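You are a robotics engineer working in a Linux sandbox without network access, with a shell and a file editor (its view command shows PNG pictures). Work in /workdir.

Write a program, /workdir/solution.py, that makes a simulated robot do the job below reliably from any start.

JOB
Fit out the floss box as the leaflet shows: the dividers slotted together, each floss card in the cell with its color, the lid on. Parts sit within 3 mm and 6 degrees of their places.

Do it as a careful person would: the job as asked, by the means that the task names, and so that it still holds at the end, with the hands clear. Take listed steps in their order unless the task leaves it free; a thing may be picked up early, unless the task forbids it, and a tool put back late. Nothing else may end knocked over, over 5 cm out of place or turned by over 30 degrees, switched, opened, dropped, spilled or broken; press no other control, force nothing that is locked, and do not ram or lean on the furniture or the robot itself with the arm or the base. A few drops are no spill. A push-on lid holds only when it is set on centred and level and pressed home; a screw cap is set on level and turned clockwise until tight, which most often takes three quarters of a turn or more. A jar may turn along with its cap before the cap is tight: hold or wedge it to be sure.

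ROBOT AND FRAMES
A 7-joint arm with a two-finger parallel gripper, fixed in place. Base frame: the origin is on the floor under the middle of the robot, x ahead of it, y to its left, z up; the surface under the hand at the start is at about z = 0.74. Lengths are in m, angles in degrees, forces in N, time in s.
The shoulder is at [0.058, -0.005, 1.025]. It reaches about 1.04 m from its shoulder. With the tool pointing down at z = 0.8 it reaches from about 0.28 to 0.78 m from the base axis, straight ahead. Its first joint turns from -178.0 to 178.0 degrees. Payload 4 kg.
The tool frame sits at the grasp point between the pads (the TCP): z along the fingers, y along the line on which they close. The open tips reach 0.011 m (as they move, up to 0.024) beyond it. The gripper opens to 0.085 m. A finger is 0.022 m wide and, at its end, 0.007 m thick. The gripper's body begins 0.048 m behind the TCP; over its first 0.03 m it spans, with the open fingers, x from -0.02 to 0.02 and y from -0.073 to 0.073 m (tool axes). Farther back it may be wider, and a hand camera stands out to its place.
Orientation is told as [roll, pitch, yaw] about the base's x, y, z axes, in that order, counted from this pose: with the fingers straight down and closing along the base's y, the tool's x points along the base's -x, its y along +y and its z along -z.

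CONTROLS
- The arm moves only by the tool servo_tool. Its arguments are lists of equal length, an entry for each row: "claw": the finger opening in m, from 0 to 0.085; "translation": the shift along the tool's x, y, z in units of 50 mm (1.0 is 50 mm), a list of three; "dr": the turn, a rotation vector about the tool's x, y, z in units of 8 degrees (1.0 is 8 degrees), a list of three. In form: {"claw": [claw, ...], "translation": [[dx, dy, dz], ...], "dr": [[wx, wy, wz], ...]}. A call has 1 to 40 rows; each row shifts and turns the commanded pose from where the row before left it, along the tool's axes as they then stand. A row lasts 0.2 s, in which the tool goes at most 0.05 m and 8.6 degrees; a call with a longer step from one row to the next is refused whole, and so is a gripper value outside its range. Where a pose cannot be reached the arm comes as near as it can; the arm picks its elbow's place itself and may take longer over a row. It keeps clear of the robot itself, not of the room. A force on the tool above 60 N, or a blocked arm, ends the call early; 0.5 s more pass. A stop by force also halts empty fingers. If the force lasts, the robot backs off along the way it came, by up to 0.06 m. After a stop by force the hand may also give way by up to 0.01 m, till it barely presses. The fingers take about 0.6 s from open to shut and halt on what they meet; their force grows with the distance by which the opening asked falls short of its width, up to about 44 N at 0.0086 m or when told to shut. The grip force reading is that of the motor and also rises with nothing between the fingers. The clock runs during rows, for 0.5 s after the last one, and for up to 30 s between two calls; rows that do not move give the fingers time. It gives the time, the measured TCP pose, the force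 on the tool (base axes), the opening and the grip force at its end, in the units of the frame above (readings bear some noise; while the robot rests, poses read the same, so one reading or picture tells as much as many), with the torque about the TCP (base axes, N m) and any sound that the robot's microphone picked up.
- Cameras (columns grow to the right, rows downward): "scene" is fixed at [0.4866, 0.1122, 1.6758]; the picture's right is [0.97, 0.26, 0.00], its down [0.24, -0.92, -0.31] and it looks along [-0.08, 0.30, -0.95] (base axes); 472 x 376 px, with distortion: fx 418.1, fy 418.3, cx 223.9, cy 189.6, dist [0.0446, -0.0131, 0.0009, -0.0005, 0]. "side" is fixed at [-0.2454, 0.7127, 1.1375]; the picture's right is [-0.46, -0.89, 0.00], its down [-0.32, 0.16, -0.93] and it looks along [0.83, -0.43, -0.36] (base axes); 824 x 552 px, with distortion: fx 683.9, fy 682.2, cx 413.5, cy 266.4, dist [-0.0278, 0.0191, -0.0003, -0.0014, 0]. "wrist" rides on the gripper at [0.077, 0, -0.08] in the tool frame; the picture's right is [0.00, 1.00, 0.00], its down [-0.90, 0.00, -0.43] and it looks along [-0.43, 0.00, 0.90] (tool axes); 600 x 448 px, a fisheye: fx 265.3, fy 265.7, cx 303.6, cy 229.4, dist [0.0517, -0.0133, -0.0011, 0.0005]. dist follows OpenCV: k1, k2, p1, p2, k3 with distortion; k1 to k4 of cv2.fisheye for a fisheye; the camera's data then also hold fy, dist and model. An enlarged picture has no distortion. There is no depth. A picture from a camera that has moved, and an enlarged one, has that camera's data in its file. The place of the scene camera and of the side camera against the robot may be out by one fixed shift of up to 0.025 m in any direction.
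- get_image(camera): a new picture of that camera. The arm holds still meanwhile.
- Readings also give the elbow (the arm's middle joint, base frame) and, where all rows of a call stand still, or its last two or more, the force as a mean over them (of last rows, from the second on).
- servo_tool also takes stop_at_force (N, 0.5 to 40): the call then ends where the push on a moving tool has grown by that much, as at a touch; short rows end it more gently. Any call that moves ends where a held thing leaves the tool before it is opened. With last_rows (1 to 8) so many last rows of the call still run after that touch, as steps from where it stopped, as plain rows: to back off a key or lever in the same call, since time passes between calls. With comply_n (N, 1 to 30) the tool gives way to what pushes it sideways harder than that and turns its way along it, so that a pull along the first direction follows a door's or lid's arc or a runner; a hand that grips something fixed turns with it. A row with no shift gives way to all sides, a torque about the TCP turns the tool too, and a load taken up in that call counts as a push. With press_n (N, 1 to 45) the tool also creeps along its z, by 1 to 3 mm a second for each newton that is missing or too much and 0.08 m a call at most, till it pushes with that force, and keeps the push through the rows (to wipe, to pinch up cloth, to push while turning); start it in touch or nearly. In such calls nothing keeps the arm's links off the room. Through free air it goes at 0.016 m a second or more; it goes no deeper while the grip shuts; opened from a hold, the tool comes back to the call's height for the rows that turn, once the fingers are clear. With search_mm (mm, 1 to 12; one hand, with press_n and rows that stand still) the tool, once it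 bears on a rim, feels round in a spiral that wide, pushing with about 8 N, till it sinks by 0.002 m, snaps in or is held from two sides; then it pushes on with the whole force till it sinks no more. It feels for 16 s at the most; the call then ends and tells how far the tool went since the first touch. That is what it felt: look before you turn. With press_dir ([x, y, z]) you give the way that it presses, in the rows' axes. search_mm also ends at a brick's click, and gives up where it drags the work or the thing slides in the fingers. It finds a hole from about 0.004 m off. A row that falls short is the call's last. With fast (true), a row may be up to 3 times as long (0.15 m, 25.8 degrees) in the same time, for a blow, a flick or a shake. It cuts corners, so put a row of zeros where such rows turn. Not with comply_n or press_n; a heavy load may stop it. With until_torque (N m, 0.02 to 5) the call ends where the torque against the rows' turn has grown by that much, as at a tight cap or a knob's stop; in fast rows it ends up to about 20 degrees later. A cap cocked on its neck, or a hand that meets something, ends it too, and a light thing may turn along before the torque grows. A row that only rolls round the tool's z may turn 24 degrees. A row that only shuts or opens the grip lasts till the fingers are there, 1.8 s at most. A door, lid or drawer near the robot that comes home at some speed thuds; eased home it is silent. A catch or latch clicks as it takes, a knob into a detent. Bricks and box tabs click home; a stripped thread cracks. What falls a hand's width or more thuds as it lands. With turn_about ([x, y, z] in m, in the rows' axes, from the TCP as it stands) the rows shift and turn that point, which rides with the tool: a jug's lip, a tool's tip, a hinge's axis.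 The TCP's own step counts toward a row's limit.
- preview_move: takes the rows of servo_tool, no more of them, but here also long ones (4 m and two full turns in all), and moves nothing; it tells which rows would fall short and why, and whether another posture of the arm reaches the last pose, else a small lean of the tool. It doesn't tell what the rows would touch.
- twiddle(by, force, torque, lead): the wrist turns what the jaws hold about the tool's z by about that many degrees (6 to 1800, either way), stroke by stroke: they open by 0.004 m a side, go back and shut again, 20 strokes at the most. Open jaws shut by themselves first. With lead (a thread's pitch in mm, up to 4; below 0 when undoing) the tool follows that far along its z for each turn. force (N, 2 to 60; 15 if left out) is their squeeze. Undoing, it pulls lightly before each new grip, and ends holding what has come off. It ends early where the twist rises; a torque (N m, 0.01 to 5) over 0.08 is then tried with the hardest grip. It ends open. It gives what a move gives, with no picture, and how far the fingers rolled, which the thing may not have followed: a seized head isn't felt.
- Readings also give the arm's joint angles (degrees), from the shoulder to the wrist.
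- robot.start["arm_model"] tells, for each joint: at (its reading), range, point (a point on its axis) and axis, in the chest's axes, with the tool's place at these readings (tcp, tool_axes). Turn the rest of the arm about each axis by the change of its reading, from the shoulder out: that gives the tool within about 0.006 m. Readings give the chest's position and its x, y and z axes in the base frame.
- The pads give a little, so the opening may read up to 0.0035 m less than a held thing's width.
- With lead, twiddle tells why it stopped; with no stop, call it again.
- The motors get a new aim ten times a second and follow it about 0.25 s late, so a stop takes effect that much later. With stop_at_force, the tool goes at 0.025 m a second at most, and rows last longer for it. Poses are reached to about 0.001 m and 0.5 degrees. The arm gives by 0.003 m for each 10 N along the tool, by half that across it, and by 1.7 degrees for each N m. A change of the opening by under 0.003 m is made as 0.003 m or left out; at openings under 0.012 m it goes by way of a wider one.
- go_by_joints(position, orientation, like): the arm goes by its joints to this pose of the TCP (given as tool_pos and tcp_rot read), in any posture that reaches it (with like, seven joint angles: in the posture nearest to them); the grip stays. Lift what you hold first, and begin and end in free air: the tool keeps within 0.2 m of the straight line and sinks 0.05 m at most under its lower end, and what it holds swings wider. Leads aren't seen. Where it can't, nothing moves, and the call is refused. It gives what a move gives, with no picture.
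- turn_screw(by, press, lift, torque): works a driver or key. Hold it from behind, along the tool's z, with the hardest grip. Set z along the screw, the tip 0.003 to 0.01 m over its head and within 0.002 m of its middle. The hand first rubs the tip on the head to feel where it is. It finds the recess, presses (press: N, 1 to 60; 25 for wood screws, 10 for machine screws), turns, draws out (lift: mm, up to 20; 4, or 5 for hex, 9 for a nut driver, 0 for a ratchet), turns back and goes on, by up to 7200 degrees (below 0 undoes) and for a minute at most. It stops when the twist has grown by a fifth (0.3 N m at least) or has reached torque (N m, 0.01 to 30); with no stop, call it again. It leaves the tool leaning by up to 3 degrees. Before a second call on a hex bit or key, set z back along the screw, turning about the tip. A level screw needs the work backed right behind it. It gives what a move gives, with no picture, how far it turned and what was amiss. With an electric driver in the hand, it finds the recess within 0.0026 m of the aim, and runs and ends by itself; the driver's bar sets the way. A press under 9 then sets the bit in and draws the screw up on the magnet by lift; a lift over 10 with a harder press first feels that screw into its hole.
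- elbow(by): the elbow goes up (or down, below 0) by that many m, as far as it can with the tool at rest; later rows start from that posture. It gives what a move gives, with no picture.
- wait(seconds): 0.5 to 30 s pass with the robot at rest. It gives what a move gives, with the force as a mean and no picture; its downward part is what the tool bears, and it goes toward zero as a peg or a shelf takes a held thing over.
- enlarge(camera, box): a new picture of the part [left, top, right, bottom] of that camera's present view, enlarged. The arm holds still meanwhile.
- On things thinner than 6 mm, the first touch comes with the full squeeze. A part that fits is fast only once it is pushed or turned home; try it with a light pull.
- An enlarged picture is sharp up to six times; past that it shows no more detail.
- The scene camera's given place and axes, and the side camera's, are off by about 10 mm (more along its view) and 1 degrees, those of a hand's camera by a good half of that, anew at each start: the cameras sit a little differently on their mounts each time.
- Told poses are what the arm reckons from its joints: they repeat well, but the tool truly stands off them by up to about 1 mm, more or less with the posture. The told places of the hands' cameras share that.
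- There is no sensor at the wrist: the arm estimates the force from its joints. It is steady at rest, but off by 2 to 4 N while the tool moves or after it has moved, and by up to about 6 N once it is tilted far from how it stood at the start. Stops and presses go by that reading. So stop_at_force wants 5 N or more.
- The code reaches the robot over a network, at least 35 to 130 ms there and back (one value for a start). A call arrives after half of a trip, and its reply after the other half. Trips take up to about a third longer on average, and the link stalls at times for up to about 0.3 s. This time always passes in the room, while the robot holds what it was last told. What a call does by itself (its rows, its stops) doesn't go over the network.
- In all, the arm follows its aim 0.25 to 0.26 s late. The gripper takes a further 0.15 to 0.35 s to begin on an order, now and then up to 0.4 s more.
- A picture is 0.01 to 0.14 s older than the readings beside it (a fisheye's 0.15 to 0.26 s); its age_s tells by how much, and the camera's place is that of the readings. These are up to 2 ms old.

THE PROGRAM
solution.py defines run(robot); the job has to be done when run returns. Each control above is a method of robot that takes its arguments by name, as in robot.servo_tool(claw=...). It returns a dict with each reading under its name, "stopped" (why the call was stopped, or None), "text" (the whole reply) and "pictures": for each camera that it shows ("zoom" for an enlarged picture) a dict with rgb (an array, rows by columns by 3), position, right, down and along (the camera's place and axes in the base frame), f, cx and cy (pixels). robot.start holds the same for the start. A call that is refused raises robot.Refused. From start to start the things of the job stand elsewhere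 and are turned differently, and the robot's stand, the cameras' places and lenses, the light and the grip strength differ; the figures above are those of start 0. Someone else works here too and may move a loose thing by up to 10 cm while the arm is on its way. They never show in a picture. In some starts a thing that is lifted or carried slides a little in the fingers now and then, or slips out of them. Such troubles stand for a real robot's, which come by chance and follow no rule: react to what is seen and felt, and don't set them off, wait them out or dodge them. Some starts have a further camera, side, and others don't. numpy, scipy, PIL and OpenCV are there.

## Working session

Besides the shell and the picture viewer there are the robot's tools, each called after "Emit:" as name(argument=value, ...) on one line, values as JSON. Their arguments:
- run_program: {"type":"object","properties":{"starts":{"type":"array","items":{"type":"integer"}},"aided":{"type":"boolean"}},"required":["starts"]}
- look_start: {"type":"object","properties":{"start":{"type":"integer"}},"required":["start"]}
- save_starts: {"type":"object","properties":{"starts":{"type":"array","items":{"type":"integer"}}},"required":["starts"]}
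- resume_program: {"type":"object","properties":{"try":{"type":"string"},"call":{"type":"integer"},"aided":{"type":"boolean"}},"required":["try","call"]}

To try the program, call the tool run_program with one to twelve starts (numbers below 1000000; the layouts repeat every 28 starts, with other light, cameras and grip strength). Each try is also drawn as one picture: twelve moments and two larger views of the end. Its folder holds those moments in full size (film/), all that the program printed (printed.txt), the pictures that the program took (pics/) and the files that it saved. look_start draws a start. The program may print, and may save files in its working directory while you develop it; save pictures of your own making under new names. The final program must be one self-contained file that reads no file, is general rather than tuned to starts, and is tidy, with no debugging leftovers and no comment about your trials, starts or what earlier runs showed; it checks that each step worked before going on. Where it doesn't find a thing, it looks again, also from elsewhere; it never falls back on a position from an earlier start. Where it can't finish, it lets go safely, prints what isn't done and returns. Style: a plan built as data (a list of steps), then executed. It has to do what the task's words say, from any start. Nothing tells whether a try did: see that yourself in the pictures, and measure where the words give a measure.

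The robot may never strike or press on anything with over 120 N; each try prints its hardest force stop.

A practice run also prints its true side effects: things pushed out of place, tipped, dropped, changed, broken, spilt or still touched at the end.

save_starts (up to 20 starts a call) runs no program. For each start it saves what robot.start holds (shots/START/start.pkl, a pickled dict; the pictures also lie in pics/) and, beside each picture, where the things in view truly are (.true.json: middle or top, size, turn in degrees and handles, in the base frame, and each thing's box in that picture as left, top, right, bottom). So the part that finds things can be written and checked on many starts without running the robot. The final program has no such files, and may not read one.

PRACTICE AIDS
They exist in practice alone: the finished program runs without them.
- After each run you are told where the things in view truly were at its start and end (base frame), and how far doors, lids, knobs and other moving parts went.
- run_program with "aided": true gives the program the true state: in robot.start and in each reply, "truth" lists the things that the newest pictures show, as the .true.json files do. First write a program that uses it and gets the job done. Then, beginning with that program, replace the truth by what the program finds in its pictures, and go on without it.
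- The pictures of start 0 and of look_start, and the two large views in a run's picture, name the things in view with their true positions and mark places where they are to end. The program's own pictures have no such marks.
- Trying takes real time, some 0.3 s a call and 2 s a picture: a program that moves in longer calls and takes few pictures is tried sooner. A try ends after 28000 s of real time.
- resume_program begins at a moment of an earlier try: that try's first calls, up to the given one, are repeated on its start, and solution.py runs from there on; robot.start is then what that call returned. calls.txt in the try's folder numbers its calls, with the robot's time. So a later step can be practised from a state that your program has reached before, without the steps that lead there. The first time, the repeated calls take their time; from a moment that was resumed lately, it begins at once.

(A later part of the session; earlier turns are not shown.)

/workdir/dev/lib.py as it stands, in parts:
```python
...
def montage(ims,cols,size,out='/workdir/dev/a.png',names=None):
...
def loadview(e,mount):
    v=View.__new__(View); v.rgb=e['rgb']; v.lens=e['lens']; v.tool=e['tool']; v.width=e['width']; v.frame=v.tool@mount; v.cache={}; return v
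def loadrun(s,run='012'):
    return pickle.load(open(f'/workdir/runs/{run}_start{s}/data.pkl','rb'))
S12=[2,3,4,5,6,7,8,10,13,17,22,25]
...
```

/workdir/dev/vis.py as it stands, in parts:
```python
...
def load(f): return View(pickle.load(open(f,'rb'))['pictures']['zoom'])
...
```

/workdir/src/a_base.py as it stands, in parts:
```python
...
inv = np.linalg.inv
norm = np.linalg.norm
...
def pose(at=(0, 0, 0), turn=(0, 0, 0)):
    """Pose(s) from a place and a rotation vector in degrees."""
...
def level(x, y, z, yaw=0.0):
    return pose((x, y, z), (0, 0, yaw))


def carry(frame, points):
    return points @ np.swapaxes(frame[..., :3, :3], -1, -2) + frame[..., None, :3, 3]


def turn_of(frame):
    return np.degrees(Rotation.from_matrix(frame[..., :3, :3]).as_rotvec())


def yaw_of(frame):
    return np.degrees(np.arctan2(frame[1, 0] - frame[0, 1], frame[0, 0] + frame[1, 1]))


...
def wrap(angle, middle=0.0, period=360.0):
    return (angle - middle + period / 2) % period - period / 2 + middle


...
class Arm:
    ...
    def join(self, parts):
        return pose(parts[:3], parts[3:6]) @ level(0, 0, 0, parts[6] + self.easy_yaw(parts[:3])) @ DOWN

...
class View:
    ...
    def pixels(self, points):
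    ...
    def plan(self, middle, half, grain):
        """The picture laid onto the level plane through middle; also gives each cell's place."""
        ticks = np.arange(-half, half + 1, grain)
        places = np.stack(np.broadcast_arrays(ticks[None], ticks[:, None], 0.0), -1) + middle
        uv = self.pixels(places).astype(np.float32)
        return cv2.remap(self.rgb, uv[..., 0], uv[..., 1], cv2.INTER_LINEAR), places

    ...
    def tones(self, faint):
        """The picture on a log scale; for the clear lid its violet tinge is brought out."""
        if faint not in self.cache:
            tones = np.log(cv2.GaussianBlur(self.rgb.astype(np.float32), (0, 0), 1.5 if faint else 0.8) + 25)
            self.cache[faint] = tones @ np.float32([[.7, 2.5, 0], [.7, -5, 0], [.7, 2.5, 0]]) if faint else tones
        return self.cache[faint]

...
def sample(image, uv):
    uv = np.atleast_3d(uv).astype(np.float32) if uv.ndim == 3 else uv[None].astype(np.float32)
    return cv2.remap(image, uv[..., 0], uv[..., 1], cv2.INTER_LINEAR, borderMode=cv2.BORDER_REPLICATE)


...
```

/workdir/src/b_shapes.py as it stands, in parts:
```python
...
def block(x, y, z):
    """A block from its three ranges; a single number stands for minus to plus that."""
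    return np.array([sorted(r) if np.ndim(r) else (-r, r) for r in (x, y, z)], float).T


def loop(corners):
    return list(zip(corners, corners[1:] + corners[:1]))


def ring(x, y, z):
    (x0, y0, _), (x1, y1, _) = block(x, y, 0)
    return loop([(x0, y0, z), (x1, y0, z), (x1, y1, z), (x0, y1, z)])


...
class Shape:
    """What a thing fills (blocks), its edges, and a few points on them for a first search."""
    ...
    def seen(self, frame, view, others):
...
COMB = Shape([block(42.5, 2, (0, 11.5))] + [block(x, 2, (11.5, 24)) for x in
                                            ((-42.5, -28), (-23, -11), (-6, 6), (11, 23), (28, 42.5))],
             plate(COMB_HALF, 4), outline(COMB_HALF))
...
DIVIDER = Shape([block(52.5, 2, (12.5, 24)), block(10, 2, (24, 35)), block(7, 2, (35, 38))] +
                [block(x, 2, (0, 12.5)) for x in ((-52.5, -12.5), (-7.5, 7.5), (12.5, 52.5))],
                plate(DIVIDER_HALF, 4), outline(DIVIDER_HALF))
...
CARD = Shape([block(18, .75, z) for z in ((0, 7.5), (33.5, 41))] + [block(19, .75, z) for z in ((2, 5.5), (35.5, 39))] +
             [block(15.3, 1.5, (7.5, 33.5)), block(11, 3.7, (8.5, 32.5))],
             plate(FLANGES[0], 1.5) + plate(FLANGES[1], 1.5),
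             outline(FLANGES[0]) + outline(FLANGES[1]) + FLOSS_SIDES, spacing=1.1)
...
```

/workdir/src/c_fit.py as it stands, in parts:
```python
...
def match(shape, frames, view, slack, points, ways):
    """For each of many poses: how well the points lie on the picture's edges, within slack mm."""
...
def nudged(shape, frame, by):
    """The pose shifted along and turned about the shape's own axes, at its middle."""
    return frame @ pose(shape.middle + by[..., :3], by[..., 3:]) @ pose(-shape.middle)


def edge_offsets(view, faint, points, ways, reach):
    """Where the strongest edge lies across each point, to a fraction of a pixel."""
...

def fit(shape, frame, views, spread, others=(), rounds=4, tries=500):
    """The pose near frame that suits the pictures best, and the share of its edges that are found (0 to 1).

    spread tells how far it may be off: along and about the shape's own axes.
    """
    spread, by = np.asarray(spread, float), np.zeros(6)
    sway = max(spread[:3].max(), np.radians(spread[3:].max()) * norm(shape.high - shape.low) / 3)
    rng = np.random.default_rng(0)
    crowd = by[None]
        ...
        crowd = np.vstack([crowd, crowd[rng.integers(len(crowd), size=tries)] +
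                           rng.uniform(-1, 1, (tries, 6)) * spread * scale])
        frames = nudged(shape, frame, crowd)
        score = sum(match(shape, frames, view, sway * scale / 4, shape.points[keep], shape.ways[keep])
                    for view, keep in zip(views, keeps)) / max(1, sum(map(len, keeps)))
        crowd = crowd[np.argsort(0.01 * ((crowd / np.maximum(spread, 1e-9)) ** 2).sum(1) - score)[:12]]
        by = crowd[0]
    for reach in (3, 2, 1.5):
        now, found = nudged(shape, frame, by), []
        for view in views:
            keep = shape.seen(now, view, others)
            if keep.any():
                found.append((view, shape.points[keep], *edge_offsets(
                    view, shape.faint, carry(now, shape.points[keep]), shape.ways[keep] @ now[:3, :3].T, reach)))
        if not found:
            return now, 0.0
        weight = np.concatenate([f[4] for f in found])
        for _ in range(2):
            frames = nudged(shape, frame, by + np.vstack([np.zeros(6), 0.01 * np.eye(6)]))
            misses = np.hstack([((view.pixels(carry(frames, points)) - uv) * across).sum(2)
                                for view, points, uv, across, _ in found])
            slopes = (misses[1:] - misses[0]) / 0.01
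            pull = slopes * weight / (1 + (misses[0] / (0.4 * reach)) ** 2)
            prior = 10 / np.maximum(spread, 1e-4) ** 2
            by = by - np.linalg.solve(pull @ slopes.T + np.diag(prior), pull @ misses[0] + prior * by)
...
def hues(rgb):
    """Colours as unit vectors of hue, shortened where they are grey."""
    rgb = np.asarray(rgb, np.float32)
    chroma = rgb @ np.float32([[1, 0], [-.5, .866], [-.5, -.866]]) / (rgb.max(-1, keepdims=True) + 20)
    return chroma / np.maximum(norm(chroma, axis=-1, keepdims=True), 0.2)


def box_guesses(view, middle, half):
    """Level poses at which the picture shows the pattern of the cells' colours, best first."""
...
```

View /workdir/dev/a.png

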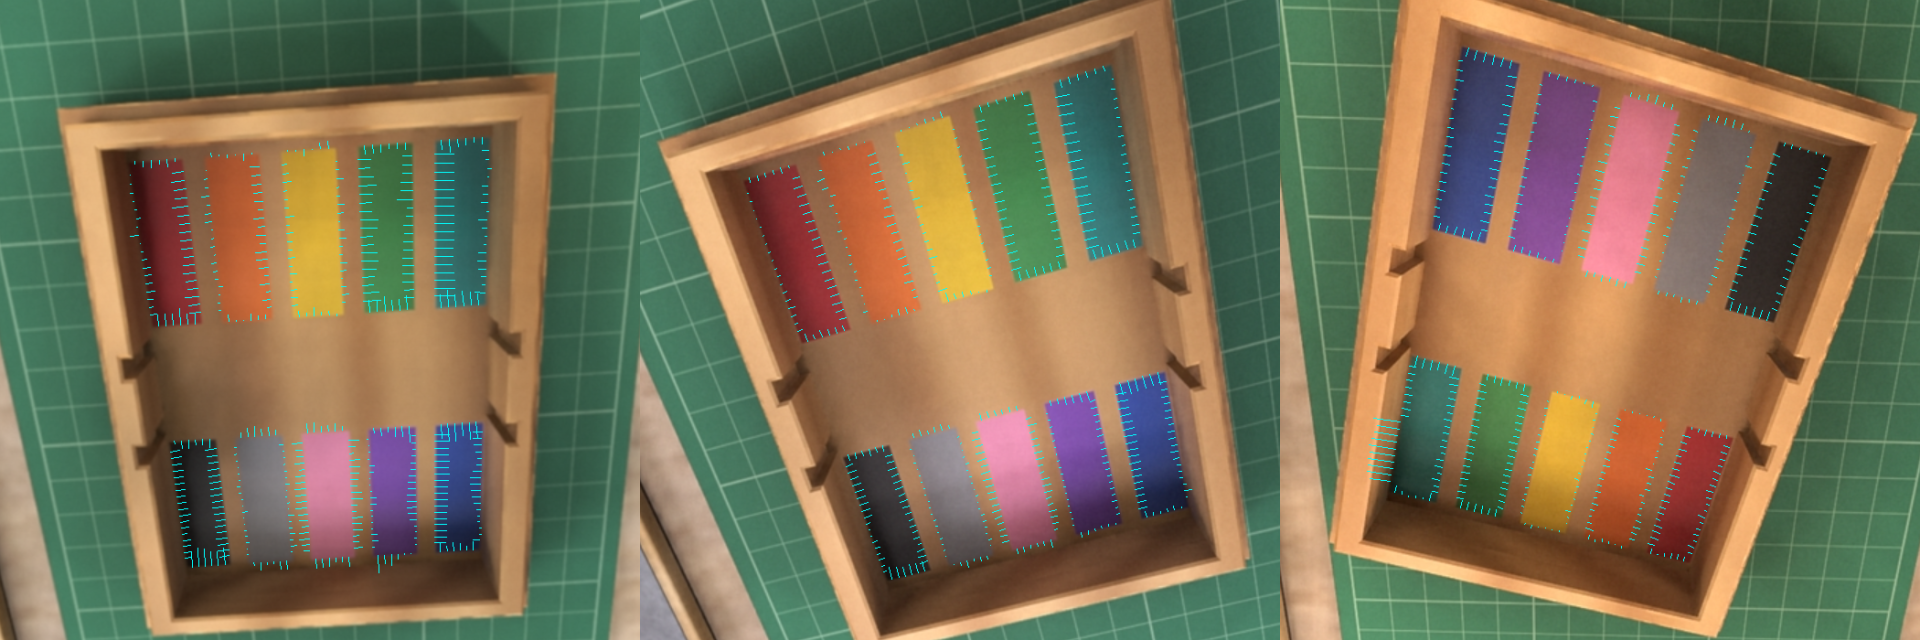

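```bash
cd /workdir; python3 - <<'E'
s=open('src/a_base.py').read()
s=s.replace('''        """The picture on a log scale; for the clear lid its violet tinge is brought out."""
        if faint not in self.cache:
            tones = np.log(cv2.GaussianBlur(self.rgb.astype(np.float32), (0, 0), 1.5 if faint else 0.8) + 25)
''','''        """The picture over its local brightness; for the clear lid its violet tinge is brought out."""
        if faint not in self.cache:
            tones = cv2.GaussianBlur(self.rgb.astype(np.float32), (0, 0), 1.5 if faint else 0.8)
            tones /= cv2.GaussianBlur(tones.mean(2), (0, 0), 20)[..., None] + 25
''')
open('src/a_base.py','w').write(s)
s=open('src/c_fit.py').read()
s=s.replace('''def fit(shape''','''def edges_found(shape, frame, view, reach, others=()):
    keep = shape.seen(frame, view, others)
    keep[0] |= not keep.any()
    points = shape.points[keep]
    return points, *edge_offsets(view, shape.faint, carry(frame, points), shape.ways[keep] @ frame[:3, :3].T, reach)


def fit(shape''')
s=s.replace('''        now, found = nudged(shape, frame, by), []
        for view in views:
            keep = shape.seen(now, view, others)
            if keep.any():
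                found.append((view, shape.points[keep], *edge_offsets(
                    view, shape.faint, carry(now, shape.points[keep]), shape.ways[keep] @ now[:3, :3].T, reach)))
        if not found:
            return now, 0.0
''','''        found = [(view, *edges_found(shape, nudged(shape, frame, by), view, reach, others)) for view in views]
''')
s+='''

def solve_mount(mount, views, boxes):
    """The camera's mount and the box's pose that explain views from several sides; also the worst misfit."""
    found = [edges_found(BOX_FLOOR, box, view, 1.5) for view, box in zip(views, boxes)]

    def misses(x):
        slips = x[10:].reshape(-1, 3)
        out = [x[:3] / 10, x[3:6], 12 * slips.ravel()]
        for view, slip, (points, uv, across, weight) in zip(views, slips, found):
            view.frame = view.tool @ mount @ pose(x[:3], x[3:6])
            out.append(((view.pixels(carry(level(*x[6:10]), points) + slip) - uv) * across).sum(1) * weight)
        return np.concatenate(out)

    start = np.r_[np.zeros(6), boxes[0][:3, 3], yaw_of(boxes[0]), np.zeros(3 * len(views))]
    x = least_squares(misses, least_squares(misses, start).x, loss="soft_l1").x
    return mount @ pose(x[:3], x[3:6]), level(*x[6:10]), abs(x[10:]).max()
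'''
open('src/c_fit.py','w').write(s)
E
cat > dev/t2.py <<'E'
exec(open('/workdir/dev/lib.py').read())
ims=[];out={}
TIP=Shape([block(.1,.1,.1)],[((10.3,s*1.5,21.9),(10.3,s*5.3,21.9)) for s in(1,-1)]+[((11,s*5.75,18),(11,s*5.75,-2)) for s in(1,-1)],spacing=.7)
for s in S12:
    d=loadrun(s); b=d['truth'][0]; B=np.array(b['centre'])*1000; B[2]=748.4
    P=[];V=[]
    for k in range(4):
        v=loadview(d[f'box{k}'],d['told'])
        T=box_guesses(v,np.r_[B[:2],750],110)[0][1]
        T,q=fit(BOX,T,[v],(5,5,20,0,0,5),rounds=5); T,q=fit(BOX_FLOOR,T,[v],(2,2,3,2,2,1)); P.append(T); V.append(v)
    t=time.time(); M,Bx,e=solve_mount(d['told'],V,P); t=time.time()-t
    v=loadview(d['fing'],M); v.width=200
    hs=hand_shape; hand_shape=lambda w:Shape([block(.1,.1,.1)])
    F,q=fit(TIP,v.tool,[v],(0,1,2,0,0,0)); hand_shape=hs
    print(s,'mount',(M-d['told'])[:3,3],turn_of(inv(d['told'])@M),'box',Bx[:3,3]-B,round(wrap(yaw_of(Bx)-b['yaw']),1),'res',round(e,2),'tip',(inv(v.tool)@F)[:3,3],round(q,2),round(t,1))
    out[s]=(M,Bx)
pickle.dump(out,open('dev/cal.pkl','wb'))
E
python3 dev/t2.py
```

```text
2 mount [ 3.57 -1.98 -6.38] [0.59 0.31 0.04] box [-0.28 -0.75 -0.73] -0.1 res 0.22 tip [-0.    0.03  0.04] 0.74 0.1
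3 mount [ 0.84 -2.95 -9.32] [-0.11  0.85  0.58] box [-0.08 -0.36 19.05] -1.1 res 37.94 tip [-0.   -0.62 -2.44] 0.69 0.4
4 mount [ 3.72  6.23 -0.39] [ 0.2  -0.07  0.13] box [-1.09 -0.2  -0.72] 0.1 res 0.43 tip [-0.   -0.15  0.64] 0.74 0.1
5 mount [-6.48  2.86  4.01] [-0.12  0.82  0.82] box [-0.54  0.03 -0.36] -0.3 res 0.6 tip [-0.   -0.46 -0.15] 0.63 0.1
6 mount [ 0.8  -4.73  8.38] [ 0.36  0.24 -0.18] box [-0.43 -0.24  0.55] 0.1 res 0.24 tip [-0.   -0.08 -0.69] 0.59 0.1
7 mount [  7.     3.39 -11.75] [ 0.09 -0.35 -0.49] box [-0.13  0.58  0.31] 0.2 res 0.1 tip [-0.    0.08  0.19] 0.9 0.1
8 mount [-1.1   1.71  7.55] [ 0.03 -0.35 -0.07] box [-0.67  0.38 -0.14] 0.1 res 0.16 tip [-0.   -0.02  0.7 ] 1.0 0.1
10 mount [-0.16 -3.62  1.64] [-0.11 -0.61 -0.1 ] box [-0.17  0.46  0.24] 0.5 res 0.3 tip [-0.    0.24 -0.04] 0.57 0.1
13 mount [ 3.13  2.43 -4.47] [0.23 0.18 0.48] box [-0.56 -0.01 -0.17] -0.6 res 0.14 tip [-0.   -0.04 -0.03] 0.59 0.1
17 mount [-1.09 -1.78  1.14] [ 0.    0.58 -0.29] box [-0.46 -0.29 -0.35] 0.1 res 0.1 tip [ 0.   -0.04  0.17] 0.61 0.1
22 mount [-3.25  2.39 -0.32] [-0.21 -0.19  0.07] box [-0.18  0.47  1.01] -0.2 res 0.26 tip [-0.   -0.13 -0.51] 0.58 0.1
25 mount [-5.6  -4.1  11.31] [-0.59 -0.24 -0.13] box [ 0.7  -0.4   0.09] -0.7 res 0.08 tip [-0.   -0.37 -0.12] 0.59 0.1
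```

```bash
cd /workdir; cat > dev/t4.py <<'E'
exec(open('/workdir/dev/lib.py').read())
cal=pickle.load(open('dev/cal.pkl','rb'))
ims=[]
for s in (2,7,8,13,17,22):
    d=loadrun(s); M,Bx=cal[s]
    v=loadview(d['over'],M); im,P=v.plan(Bx[:3,3]+[0,0,1.6],400,2.0)
    f=cv2.GaussianBlur(im.astype(np.float32),(0,0),1)
    w=(f[...,0]-f[...,2])/(f[...,0]+f[...,2]+20)
    ims+=[im,np.clip((w+.15)/.45,0,1)]
montage(ims,4,401)
E
python3 dev/t4.py
```

```text
(no output)
```

View /workdir/dev/a.png

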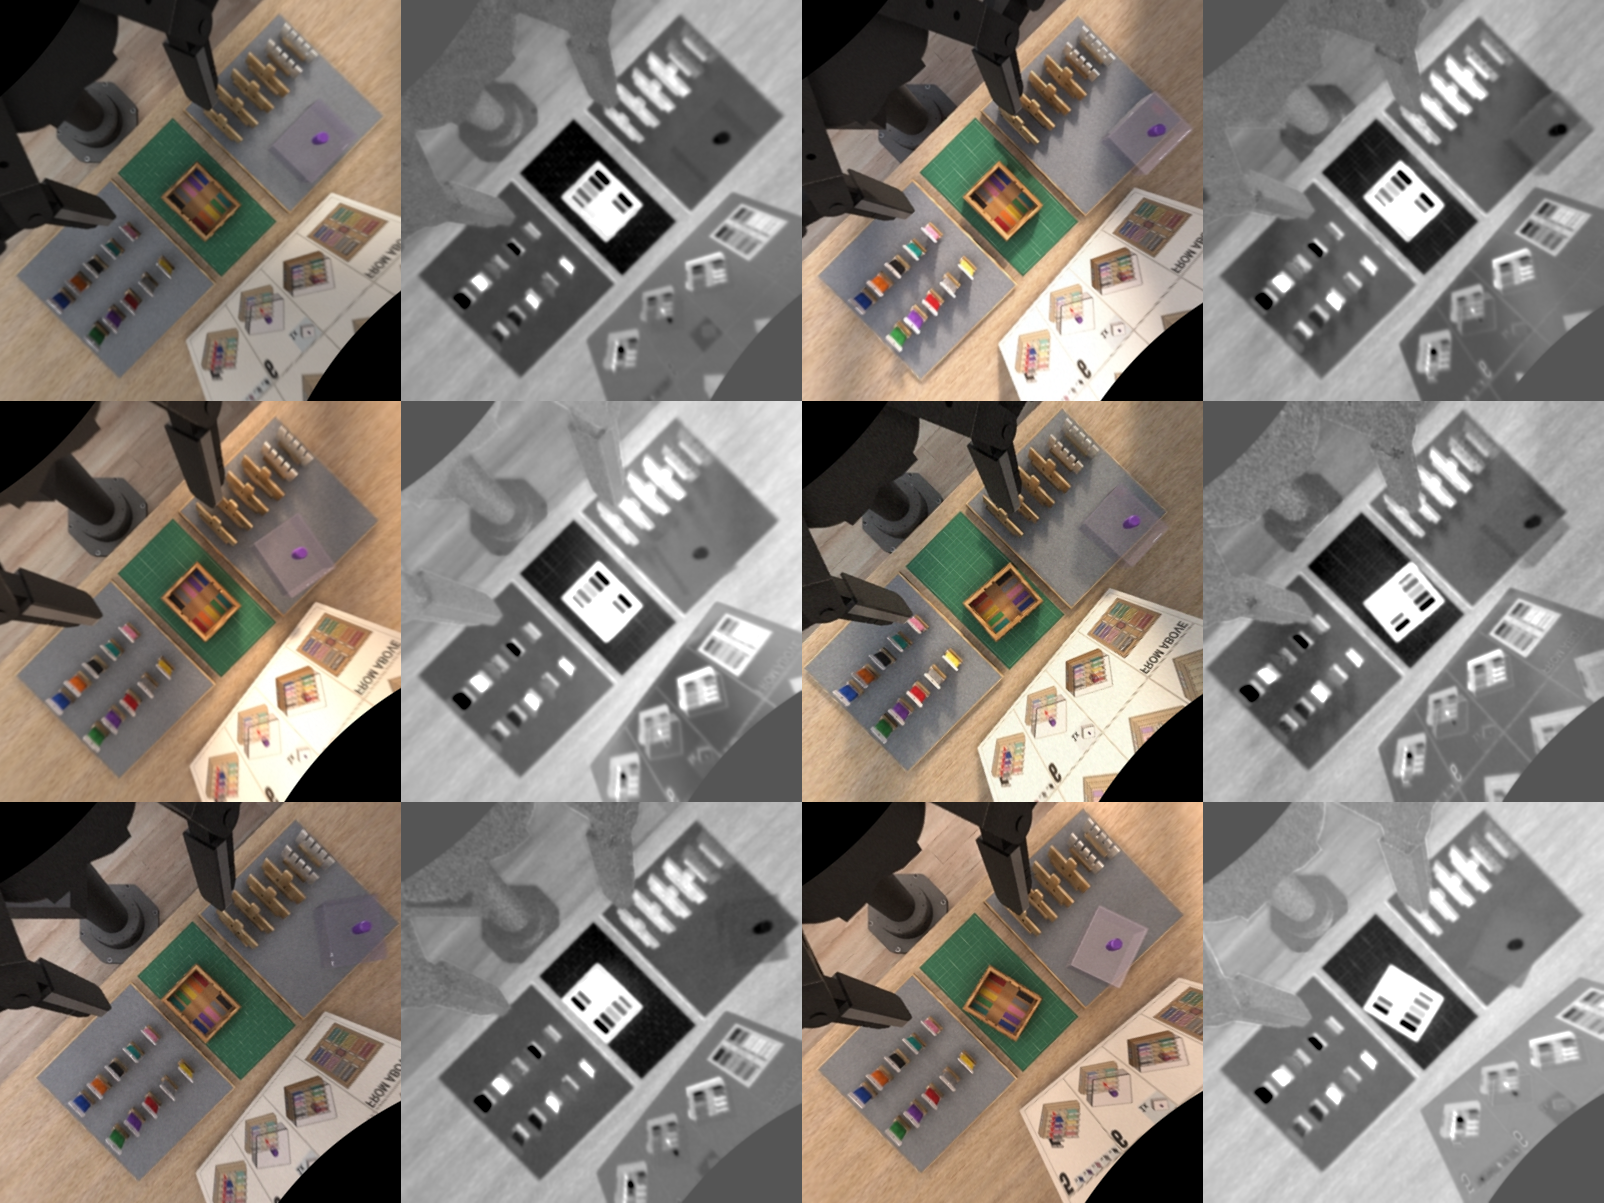

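```bash
cd /workdir; cat > dev/t5.py <<'E'
exec(open('/workdir/dev/lib.py').read())
cal=pickle.load(open('dev/cal.pkl','rb'))
# rectified face views of a divider, and plan of stands
d=pickle.load(open('runs/008_start0/div.pkl','rb')); print(list(d), d['pictures']['zoom']['f'])
ims=[d['pictures']['zoom']['rgb'],pickle.load(open('runs/008_start0/comb.pkl','rb'))['pictures']['zoom']['rgb']]
M,Bx=cal[22]; d=loadrun(22)
V=[loadview(d[k],M) for k in('l0','l1','l2')]
L=d['L']
for z in (750,781):
    im,P=V[2].plan(np.r_[L[:2],z],90,0.25); ims.append(im)
montage(ims,2,720)
E
python3 dev/t5.py
```

```text
['stopped', 'text', '3.44 times; it has an f, cx and cy of its own', 'pictures', 'pose'] 2353.2
```

View /workdir/dev/a.png

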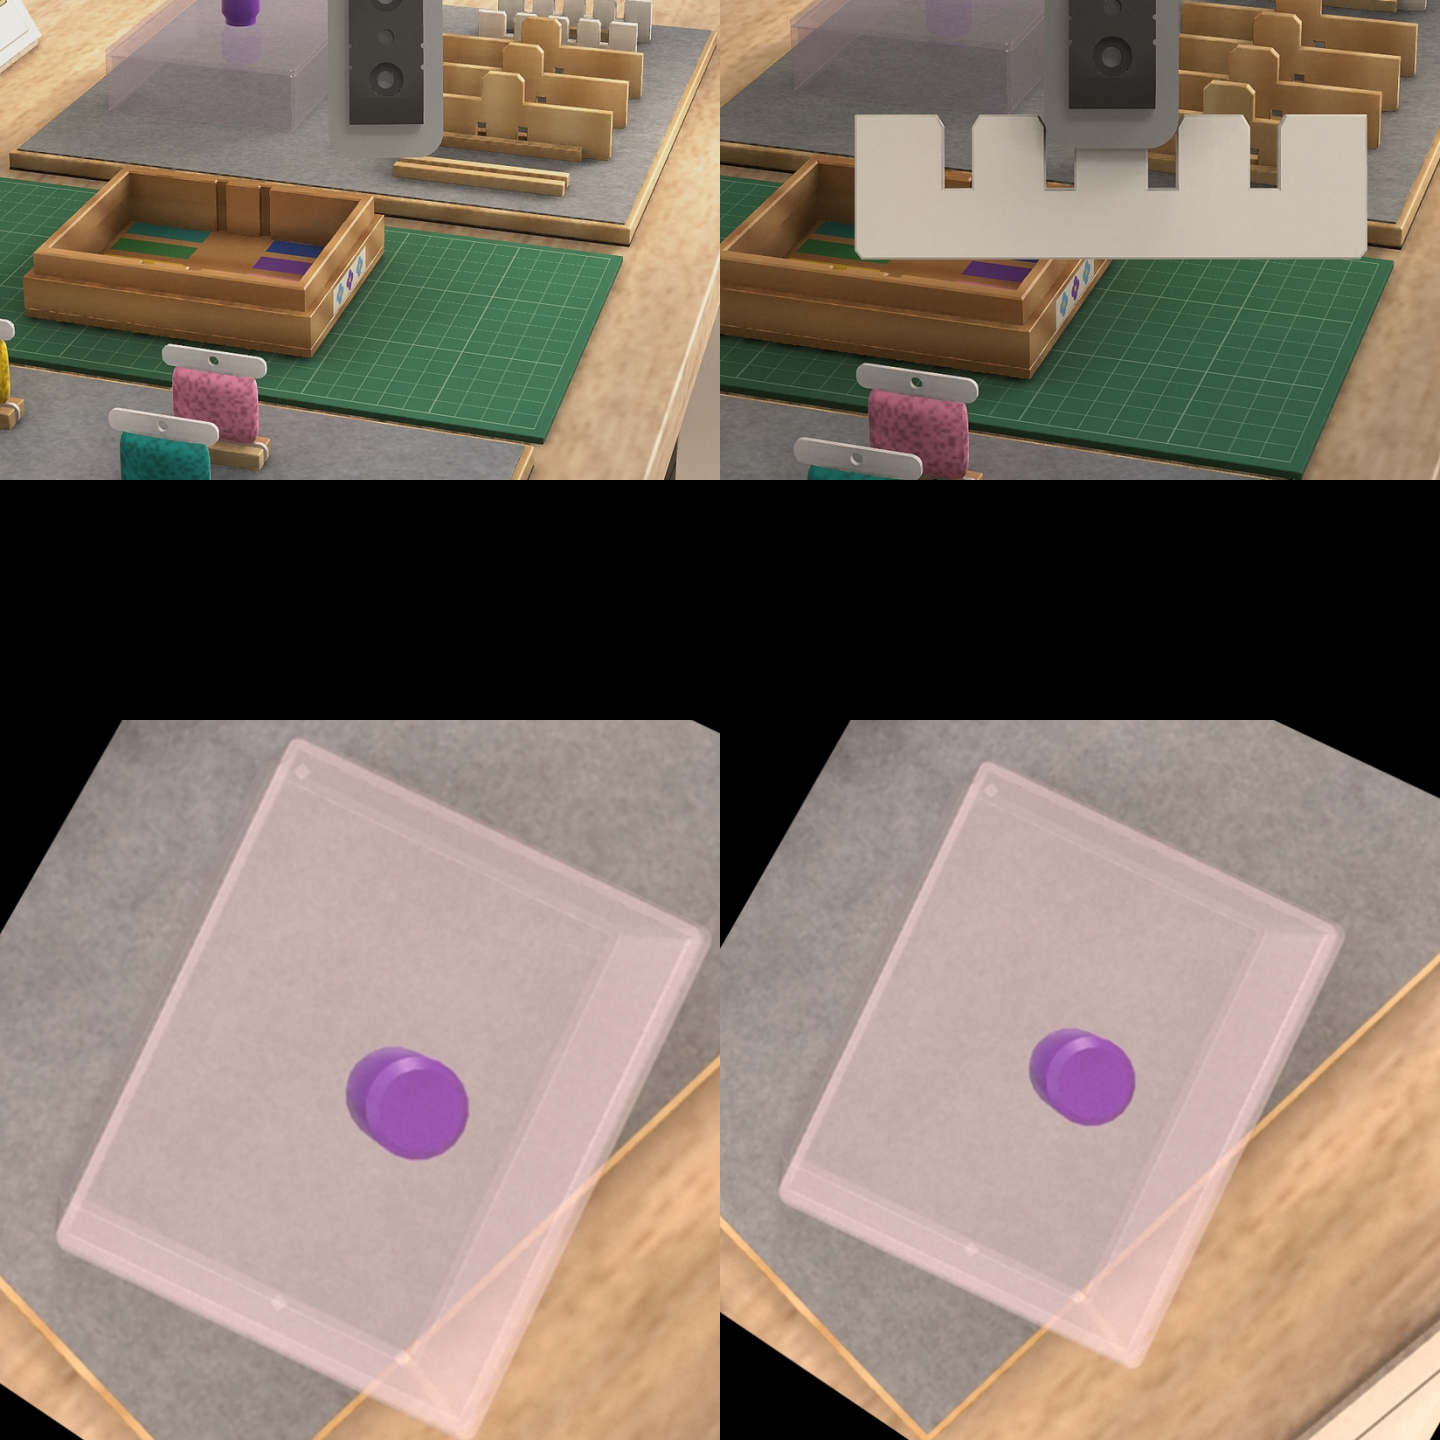

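```bash
cd /workdir; cat >> src/b_shapes.py <<'E'


def circle(radius, z):
    return loop([(radius * np.cos(a), radius * np.sin(a), z) for a in np.arange(20) * np.pi / 10])


KNOB_COLOUR = (130, 60, 170)
LID = Shape([block(50, 61, (0, 31)), block(9, 9, (31, 51))],
            ring(49.6, 60.6, 30.6) + ring(50, 61, 0) + circle(8, 50), spacing=2, faint=True)
E
cat >> src/c_fit.py <<'E'


def tray_guesses(view, middle, half):
    """Rectangles of cool felt on the warm table, best first: (contrast, pose, half sizes)."""
    image, places = view.plan(middle, half, 2.0)
    red, _, blue = np.moveaxis(image.astype(np.float32), -1, 0)
    warmth = np.minimum((red - blue) / (red + blue + 20), 0.25)
    warmth[hues(image) @ hues(MAT_COLOUR) > 0.8] = 0.25
    centre, sides, guesses = (len(image) - 1) / 2, (66, 71), []
    for yaw in np.arange(0, 180, 1.5):
        turned = cv2.warpAffine(warmth, cv2.getRotationMatrix2D((centre, centre), yaw, 1), warmth.shape)
        rims = []
        for axis, side in zip((1, 0), sides):
            strip = cv2.blur(turned, (2, 110) if axis else (110, 2))
            step = np.minimum(np.roll(strip, -2, axis) - np.roll(strip, 2, axis), 0.12)
            rims += [(axis, side, step), (axis, -side, np.minimum(-step, 0.12))]
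        score = sum(np.roll(cv2.dilate(step, np.ones((1, 9) if axis else (9, 1))), -side, axis)
                    for axis, side, step in rims)
        for _ in range(2):
            cell = np.unravel_index(score.argmax(), score.shape)
            ends = [cell[axis] + side - 6 + np.roll(step, 6 - side - cell[axis], axis).take(cell[1 - axis], 1 - axis)[:13].argmax()
                    for axis, side, step in rims]
            (x1, x0), (y1, y0) = 2.0 * (np.reshape(ends, (2, 2)) - centre)
            guesses.append((score[cell] / 4, level(*middle, yaw) @ level((x0 + x1) / 2, (y0 + y1) / 2, 0),
                            ((x1 - x0) / 2, (y1 - y0) / 2)))
            cv2.circle(score, cell[::-1], 100, 0, -1)
    return apart(guesses, 200)


def apart(guesses, distance):
    """Guesses (score, pose, ...) by falling score, without those that lie near a better one."""
    kept = []
    for guess in sorted(guesses, key=lambda guess: -guess[0]):
        if all(norm(guess[1][:3, 3] - other[1][:3, 3]) > distance for other in kept):
            kept.append(guess)
    return kept


def grid(frame, halves, step, turns):
    """Poses over a block of places round frame, each with all the given turns."""
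    ticks = [np.arange(-(h // step), h // step + 1) * step for h in halves]
    places = pose(np.stack(np.meshgrid(*ticks), -1).reshape(-1, 3))
    return (frame @ places[:, None] @ np.asarray(turns)[None]).reshape(-1, 4, 4)


def hunt(shape, frames, views, spread, count, distance, others=()):
    """Fit the shape at the most promising of many poses: (share of edges found, pose), best first."""
    score = sum(match(shape, frames, view, 2.5, *shape.rough) for view in views)
    best = np.argsort(-score)[:400 * count]
    seeds = apart(zip(score[best], frames[best]), distance)[:count]
    return apart([fit(shape, seed, views, spread, others)[::-1] for _, seed in seeds], distance)


def colour_at(points, views):
    return np.median(np.vstack([sample(view.rgb, view.pixels(points))[0] for view in views]), 0)


def likeness(points, views, colour):
    """For each point: how near its hue is to a colour, in the view where it is least so."""
    rgb = [view.rgb[v, u] for view in views for u, v in [np.clip(view.pixels(points), 0, 447 if "dist" in view.lens else 599).astype(int).T]]
    return (hues(rgb) @ hues(colour)).min(0)
E
sed -i 's/^KNOB_COLOUR = .*/KNOB_COLOUR, MAT_COLOUR = (130, 60, 170), (60, 125, 90)/' src/b_shapes.py
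cat > dev/t6.py <<'E'
exec(open('/workdir/dev/lib.py').read())
cal=pickle.load(open('dev/cal.pkl','rb'))
ims=[]
for s in S12:
    if s==3: continue
    d=loadrun(s); M,Bx=cal[s]; z=Bx[2,3]+1.6
    v=loadview(d['over'],M); t=time.time(); g=tray_guesses(v,Bx[:3,3]+[0,0,1.6],440)
    print(s,[(round(float(a),3),T[:2,3].round(),round(yaw_of(T),1),np.round(h)) for a,T,h in g[:2]],round(float(g[2][0]),3),round(time.time()-t,1))
    for _,T,h in g[:2]:
        n='c' if T[1,3]>Bx[1,3] else 'd'; V=[loadview(d[n+k],M) for k in '01']
        F=grid(T,(*h,0),2.5,[level(0,0,0,0),level(0,0,0,90)]); im=V[0].rgb.copy()
        for sh,name,cnt in((CARD,'floss card',10),(COMB,'comb strip',2),(DIVIDER,'tab divider',4)):
            t=time.time(); r=hunt(sh,F,V,(3,3,1,0,0,3),cnt+4,12)
            tr=np.array([x['centre'][:2] for x in d['truth'] if x['name']==name])*1000
            print('   ',n,name[-4:],' '.join(f"{q:.2f}"+(f"({e:.1f})" if e<6 else '') for q,P in r for e in [norm(tr-P[:2,3],axis=1).min()]),round(time.time()-t,1))
E
python3 dev/t6.py | head -50
```

```text
2 [(0.119, array([710., 237.]), np.float64(135.0), array([132., 147.])), (0.115, array([370., 572.]), np.float64(135.0), array([135., 147.]))] 0.067 0.3
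    d card 0.51 0.50 0.50 0.49 0.49 0.49 0.48 0.46 0.45 0.44 0.43 0.41 0.41 0.37 2.0
    d trip 0.81(0.9) 0.70 0.67 0.66 0.63(0.3) 0.8
    d ider 0.95(0.4) 0.83(0.8) 0.79(0.4) 0.73(0.7) 0.64 0.64 0.63 1.1
    c card 0.84(0.7) 0.83(0.6) 0.79(0.5) 0.79 0.73(0.5) 0.72(0.2) 0.68(0.7) 0.63(0.8) 0.59(0.9) 0.50(0.4) 0.40 2.0
    c trip 0.52 0.50 0.50 0.36 0.35 0.31 0.9
    c ider 0.59 0.59 0.57 0.56 0.56 0.56 0.55 0.55 1.1
4 [(0.12, array([336., 610.]), np.float64(133.5), array([135., 146.])), (0.12, array([662., 274.]), np.float64(135.0), array([132., 145.]))] 0.064 0.3
    c card 0.91(0.7) 0.90(1.2) 0.85(1.4) 0.80(2.0) 0.77(0.9) 0.77(1.7) 0.77(0.5) 0.72(1.3) 0.71(0.4) 0.66 1.9
    c trip 0.47 0.45 0.44 0.42 0.41 0.41 0.8
    c ider 0.58 0.57 0.55 0.52 0.49 0.48 0.46 0.41 1.1
    d card 0.54 0.54 0.53 0.53 0.53 0.52 0.52 0.51 0.50 0.44 0.44 0.43 0.42 0.42 2.1
    d trip 0.84(1.4) 0.75(1.8) 0.71 0.64 0.58 0.56 0.9
    d ider 0.97(1.5) 0.89(2.1) 0.85(1.1) 0.84(1.8) 0.68 0.64 1.1
5 [(0.119, array([696., 168.]), np.float64(133.5), array([132., 146.])), (0.108, array([370., 502.]), np.float64(135.0), array([135., 146.]))] 0.054 0.3
    d card 0.57 0.56 0.53 0.51 0.51 0.51 0.48 0.48 0.47 0.46 0.45 0.44 0.40 2.1
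    d trip 0.82(1.0) 0.73 0.67(1.5) 0.67 0.65 0.9
    d ider 0.95(1.4) 0.81(1.4) 0.79(1.4) 0.78(1.4) 0.67 0.63 0.61 1.1
    c card 0.89(1.7) 0.88(0.2) 0.86(1.8) 0.81(0.6) 0.75(0.1) 0.73(0.9) 0.70(1.1) 0.70(0.8) 0.69(0.4) 0.65 0.54 1.9
    c trip 0.45 0.43 0.41 0.41 0.40 0.40 0.9
    c ider 0.59 0.59 0.57 0.56 0.55 0.55 0.54 0.45 1.1
6 [(0.12, array([734., 207.]), np.float64(135.0), array([133., 145.])), (0.12, array([405., 535.]), np.float64(135.0), array([134., 146.]))] 0.065 0.3
    d card 0.59 0.58 0.55 0.52 0.51 0.50 0.48 0.47 0.47 0.46 0.45 0.44 0.44 0.41 2.0
    d trip 0.81(0.4) 0.73(1.0) 0.71 0.66 0.64 0.53 0.9
    d ider 0.94(0.8) 0.87(0.3) 0.86(0.1) 0.81(0.6) 0.63 0.63 0.61 1.1
    c card 0.85(0.4) 0.82(0.5) 0.82(0.5) 0.79(0.6) 0.75 0.75(1.1) 0.75(0.4) 0.73(0.4) 0.72(0.4) 0.71(0.6) 1.9
    c trip 0.40 0.40 0.40 0.39 0.38 0.38 0.9
    c ider 0.52 0.47 0.46 0.45 0.44 0.41 0.41 0.36 1.1
7 [(0.116, array([593., 207.]), np.float64(135.0), array([133., 146.])), (0.115, array([263., 538.]), np.float64(135.0), array([134., 147.]))] 0.068 0.4
    d card 0.62 0.60 0.56 0.55 0.54 0.53 0.53 0.52 0.52 0.50 0.50 0.49 0.44 2.1
    d trip 0.81(0.3) 0.77(1.2) 0.69 0.67 0.64 0.62 0.8
    d ider 0.89(0.8) 0.83(0.1) 0.78(0.4) 0.75(0.9) 0.68 0.64 0.63 0.60 1.1
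    c card 0.72(0.6) 0.70(0.3) 0.70(0.7) 0.69(0.4) 0.65(0.4) 0.65(0.6) 0.64(0.8) 0.63(0.3) 0.62 0.61(0.7) 0.60 2.0
    c trip 0.46 0.45 0.42 0.41 0.39 0.38 0.9
    c ider 0.59 0.59 0.57 0.50 0.48 0.47 1.1
8 [(0.116, array([334., 606.]), np.float64(135.0), array([134., 146.])), (0.113, array([663., 278.]), np.float64(135.0), array([133., 146.]))] 0.074 0.3
    c card 0.89(0.3) 0.87(0.4) 0.79(0.6) 0.76(0.4) 0.76(0.5) 0.75(0.5) 0.72(0.5) 0.66(0.5) 0.64(0.3) 0.61 0.38 2.0
    c trip 0.43 0.41 0.41 0.40 0.36 0.33 0.8
    c ider 0.54 0.54 0.45 0.42 0.42 0.36 0.35 0.35 1.1
    d card 0.61 0.59 0.58 0.56 0.56 0.53 0.51 0.50 0.49 0.49 0.46 0.46 0.43 0.41 2.1
    d trip 0.84(0.2) 0.72(0.5) 0.72 0.70 0.65 0.63 0.9
    d ider 0.89(0.8) 0.86(0.4) 0.86(0.4) 0.74(0.5) 0.65 0.65 0.59 1.1
10 [(0.12, array([703., 102.]), np.float64(135.0), array([133., 146.])), (0.108, array([368., 428.]), np.float64(136.5), array([134., 148.]))] 0.074 0.3
    d card 0.56 0.56 0.54 0.53 0.52 0.51 0.51 0.50 0.47 0.46 0.44 0.40 2.1
    d trip 0.83(0.6) 0.72(1.9) 0.67 0.63 0.62 0.56 0.9
    d ider 0.96(1.0) 0.85(0.4) 0.78(0.5) 0.73(0.6) 0.66 0.56 0.55 1.1
    c card 0.86(1.6) 0.85(0.2) 0.85(0.9) 0.82 0.78(0.6) 0.77(0.8) 0.75(0.5) 0.73(0.0) 0.72(1.0) 0.71(0.3) 1.9
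    c trip 0.39 0.39 0.37 0.37 0.36 0.9
    c ider 0.53 0.50 0.44 0.43 0.42 0.40 0.37 1.1
13 [(0.115, array([664., 276.]), np.float64(135.0), array([133., 146.])), (0.113, array([336., 607.]), np.float64(135.0), array([135., 146.]))] 0.07 0.3
```

```bash
cd /workdir; cat > dev/t7.py <<'E'
exec(open('/workdir/dev/lib.py').read())
cal=pickle.load(open('dev/cal.pkl','rb'))
names=['red','orange','yellow','green','teal','black','grey','pink','purple']
C={}
for s in S12:
    if s==3: continue
    d=loadrun(s); M,Bx=cal[s]; z=Bx[2,3]+1.6
    v=loadview(d['over'],M); g=tray_guesses(v,Bx[:3,3]+[0,0,1.6],440)
    felt=colour_at(np.vstack([grid(T,(120,130,0),15,[np.eye(4)])[:,:3,3] for _,T,h in g[:2]]),[v]); felt=felt/felt.mean()
    out=[]
    V=[loadview(d['d'+k],M) for k in '01']
    for name,sh,pts in(('comb strip',COMB,[(x,0,24) for x in(-35,-17,0,17,35)]),('tab divider',DIVIDER,[(x,0,24) for x in(-45,-30,-17,17,30,45)])):
        t=[x for x in d['truth'] if x['name']==name][0]; T,q=fit(sh,level(*np.multiply(t['centre'][:2],1000),z,45),V,(2,2,1,0,0,2))
        out.append(colour_at(carry(T,np.array(pts,float)),V)/felt)
    V=[loadview(d['c'+k],M) for k in '01']
    for n,t in zip(names,[x for x in d['truth'] if x['name']=='floss card']):
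        T,q=fit(CARD,level(*np.multiply(t['centre'][:2],1000),z,45),V,(2,2,1,0,0,2))
        v=max(V,key=lambda v:abs((inv(T)@v.frame)[1,3])); side=np.sign((inv(T)@v.frame)[1,3])
        C.setdefault(n,[]).append(colour_at(carry(T,np.array([(x,3.3*side,zz) for x in(-8,-4,0,4,8) for zz in (14,18,22,26)])),[v])/felt)
    print(s,felt,out[0].round(),out[1].round(),hues(out[0]),hues(out[1]))
for n in C:
    a=np.array(C[n]); h=hues(a); print(n,np.median(a,0).round(),'hue',np.round(np.degrees(np.arctan2(h[:,1],h[:,0]))).astype(int),'sat',np.round((a.max(1)-a.min(1))/a.max(1),1),'val',a.max(1).astype(int))
E
python3 dev/t7.py
```

```text
2 [0.98 0.99 1.03] [260. 258. 248.] [222. 188. 140.] [0.14 0.15] [0.81 0.58]
4 [0.95 0.97 1.08] [262. 259. 235.] [250. 221. 162.] [0.26 0.37] [0.76 0.65]
5 [0.93 0.99 1.08] [274. 258. 236.] [274. 258. 208.] [0.45 0.33] [0.68 0.73]
6 [0.95 0.96 1.09] [268. 264. 233.] [256. 226. 166.] [0.34 0.46] [0.76 0.65]
7 [1.03 0.97 1.  ] [248. 262. 255.] [248. 258. 199.] [-0.19  0.12] [0.35 0.93]
8 [1.05 0.98 0.96] [243. 259. 262.] [243. 232. 171.] [-0.32 -0.05] [0.62 0.79]
10 [0.99 0.96 1.04] [245. 248. 231.] [236. 211. 156.] [0.1  0.28] [0.74 0.68]
13 [1.03 0.98 0.99] [246. 258. 254.] [244. 240. 180.] [-0.17  0.06] [0.55 0.83]
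17 [1.01 0.97 1.01] [252. 261. 251.] [250. 224. 165.] [-0.08  0.16] [0.74 0.67]
22 [1.07 0.98 0.95] [235. 241. 231.] [223. 199. 147.] [-0.03  0.17] [0.75 0.67]
25 [0.97 1.01 1.02] [263. 253. 248.] [263. 233. 175.] [0.22 0.08] [0.76 0.65]
red [163.  66.  63.] hue [3 2 0 2 1 1 2 1 0 1 0] sat [0.5 0.5 0.6 0.6 0.6 0.6 0.5 0.7 0.6 0.6 0.6] val [126 113 187 145 244 167 117 193 138 162 175]
orange [173.  89.  44.] hue [18 19 21 19 22 21 20 21 20 20 21] sat [0.7 0.7 0.7 0.7 0.8 0.8 0.7 0.7 0.7 0.8 0.7] val [125 131 221 173 216 189 135 129 161 192 202]
yellow [163. 137.  42.] hue [48 48 47 48 48 47 49 48 49 47 47] sat [0.8 0.7 0.7 0.8 0.7 0.7 0.8 0.7 0.8 0.8 0.8] val [165 162 197 175 162 141 159 172 162 150 194]
green [49. 97. 55.] hue [125 128 127 127 124 125 124 129 126 125 126] sat [0.4 0.5 0.5 0.5 0.5 0.5 0.5 0.5 0.5 0.5 0.5] val [ 74  76 132  96 171 117  80  83  94 110 117]
teal [ 55. 109. 104.] hue [173 173 175 175 174 176 173 173 176 169 174] sat [0.5 0.5 0.5 0.6 0.4 0.5 0.5 0.4 0.5 0.5 0.5] val [112 113 138 119  94  92 108  95 108 102 129]
black [70. 67. 63.] hue [ 46  61  35  52  39  59  47 116  50  40  55] sat [0.1 0.1 0.1 0.1 0.2 0.1 0.1 0.  0.1 0.1 0.1] val [69 59 86 72 81 66 61 50 64 69 77]
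grey [117. 108. 107.] hue [12 12  2  4  7 -3 23 11 -1 17  2] sat [0.1 0.1 0.1 0.  0.2 0.  0.1 0.2 0.1 0.1 0.1] val [112 119 143 116 118  98 107 124 113 108 134]
pink [170. 104. 129.] hue [-19 -21 -21 -19 -25 -23 -19 -22 -23 -19 -19] sat [0.4 0.4 0.4 0.4 0.3 0.4 0.4 0.4 0.4 0.4 0.4] val [176 174 210 186 148 143 170 150 166 157 201]
purple [104.  62. 129.] hue [-74 -83 -86 -83 -79 -82 -83 -82 -87 -84 -85] sat [0.4 0.5 0.5 0.5 0.5 0.5 0.5 0.5 0.5 0.5 0.5] val [ 87  89 159 116 218 135  92 128 114 133 141]
```

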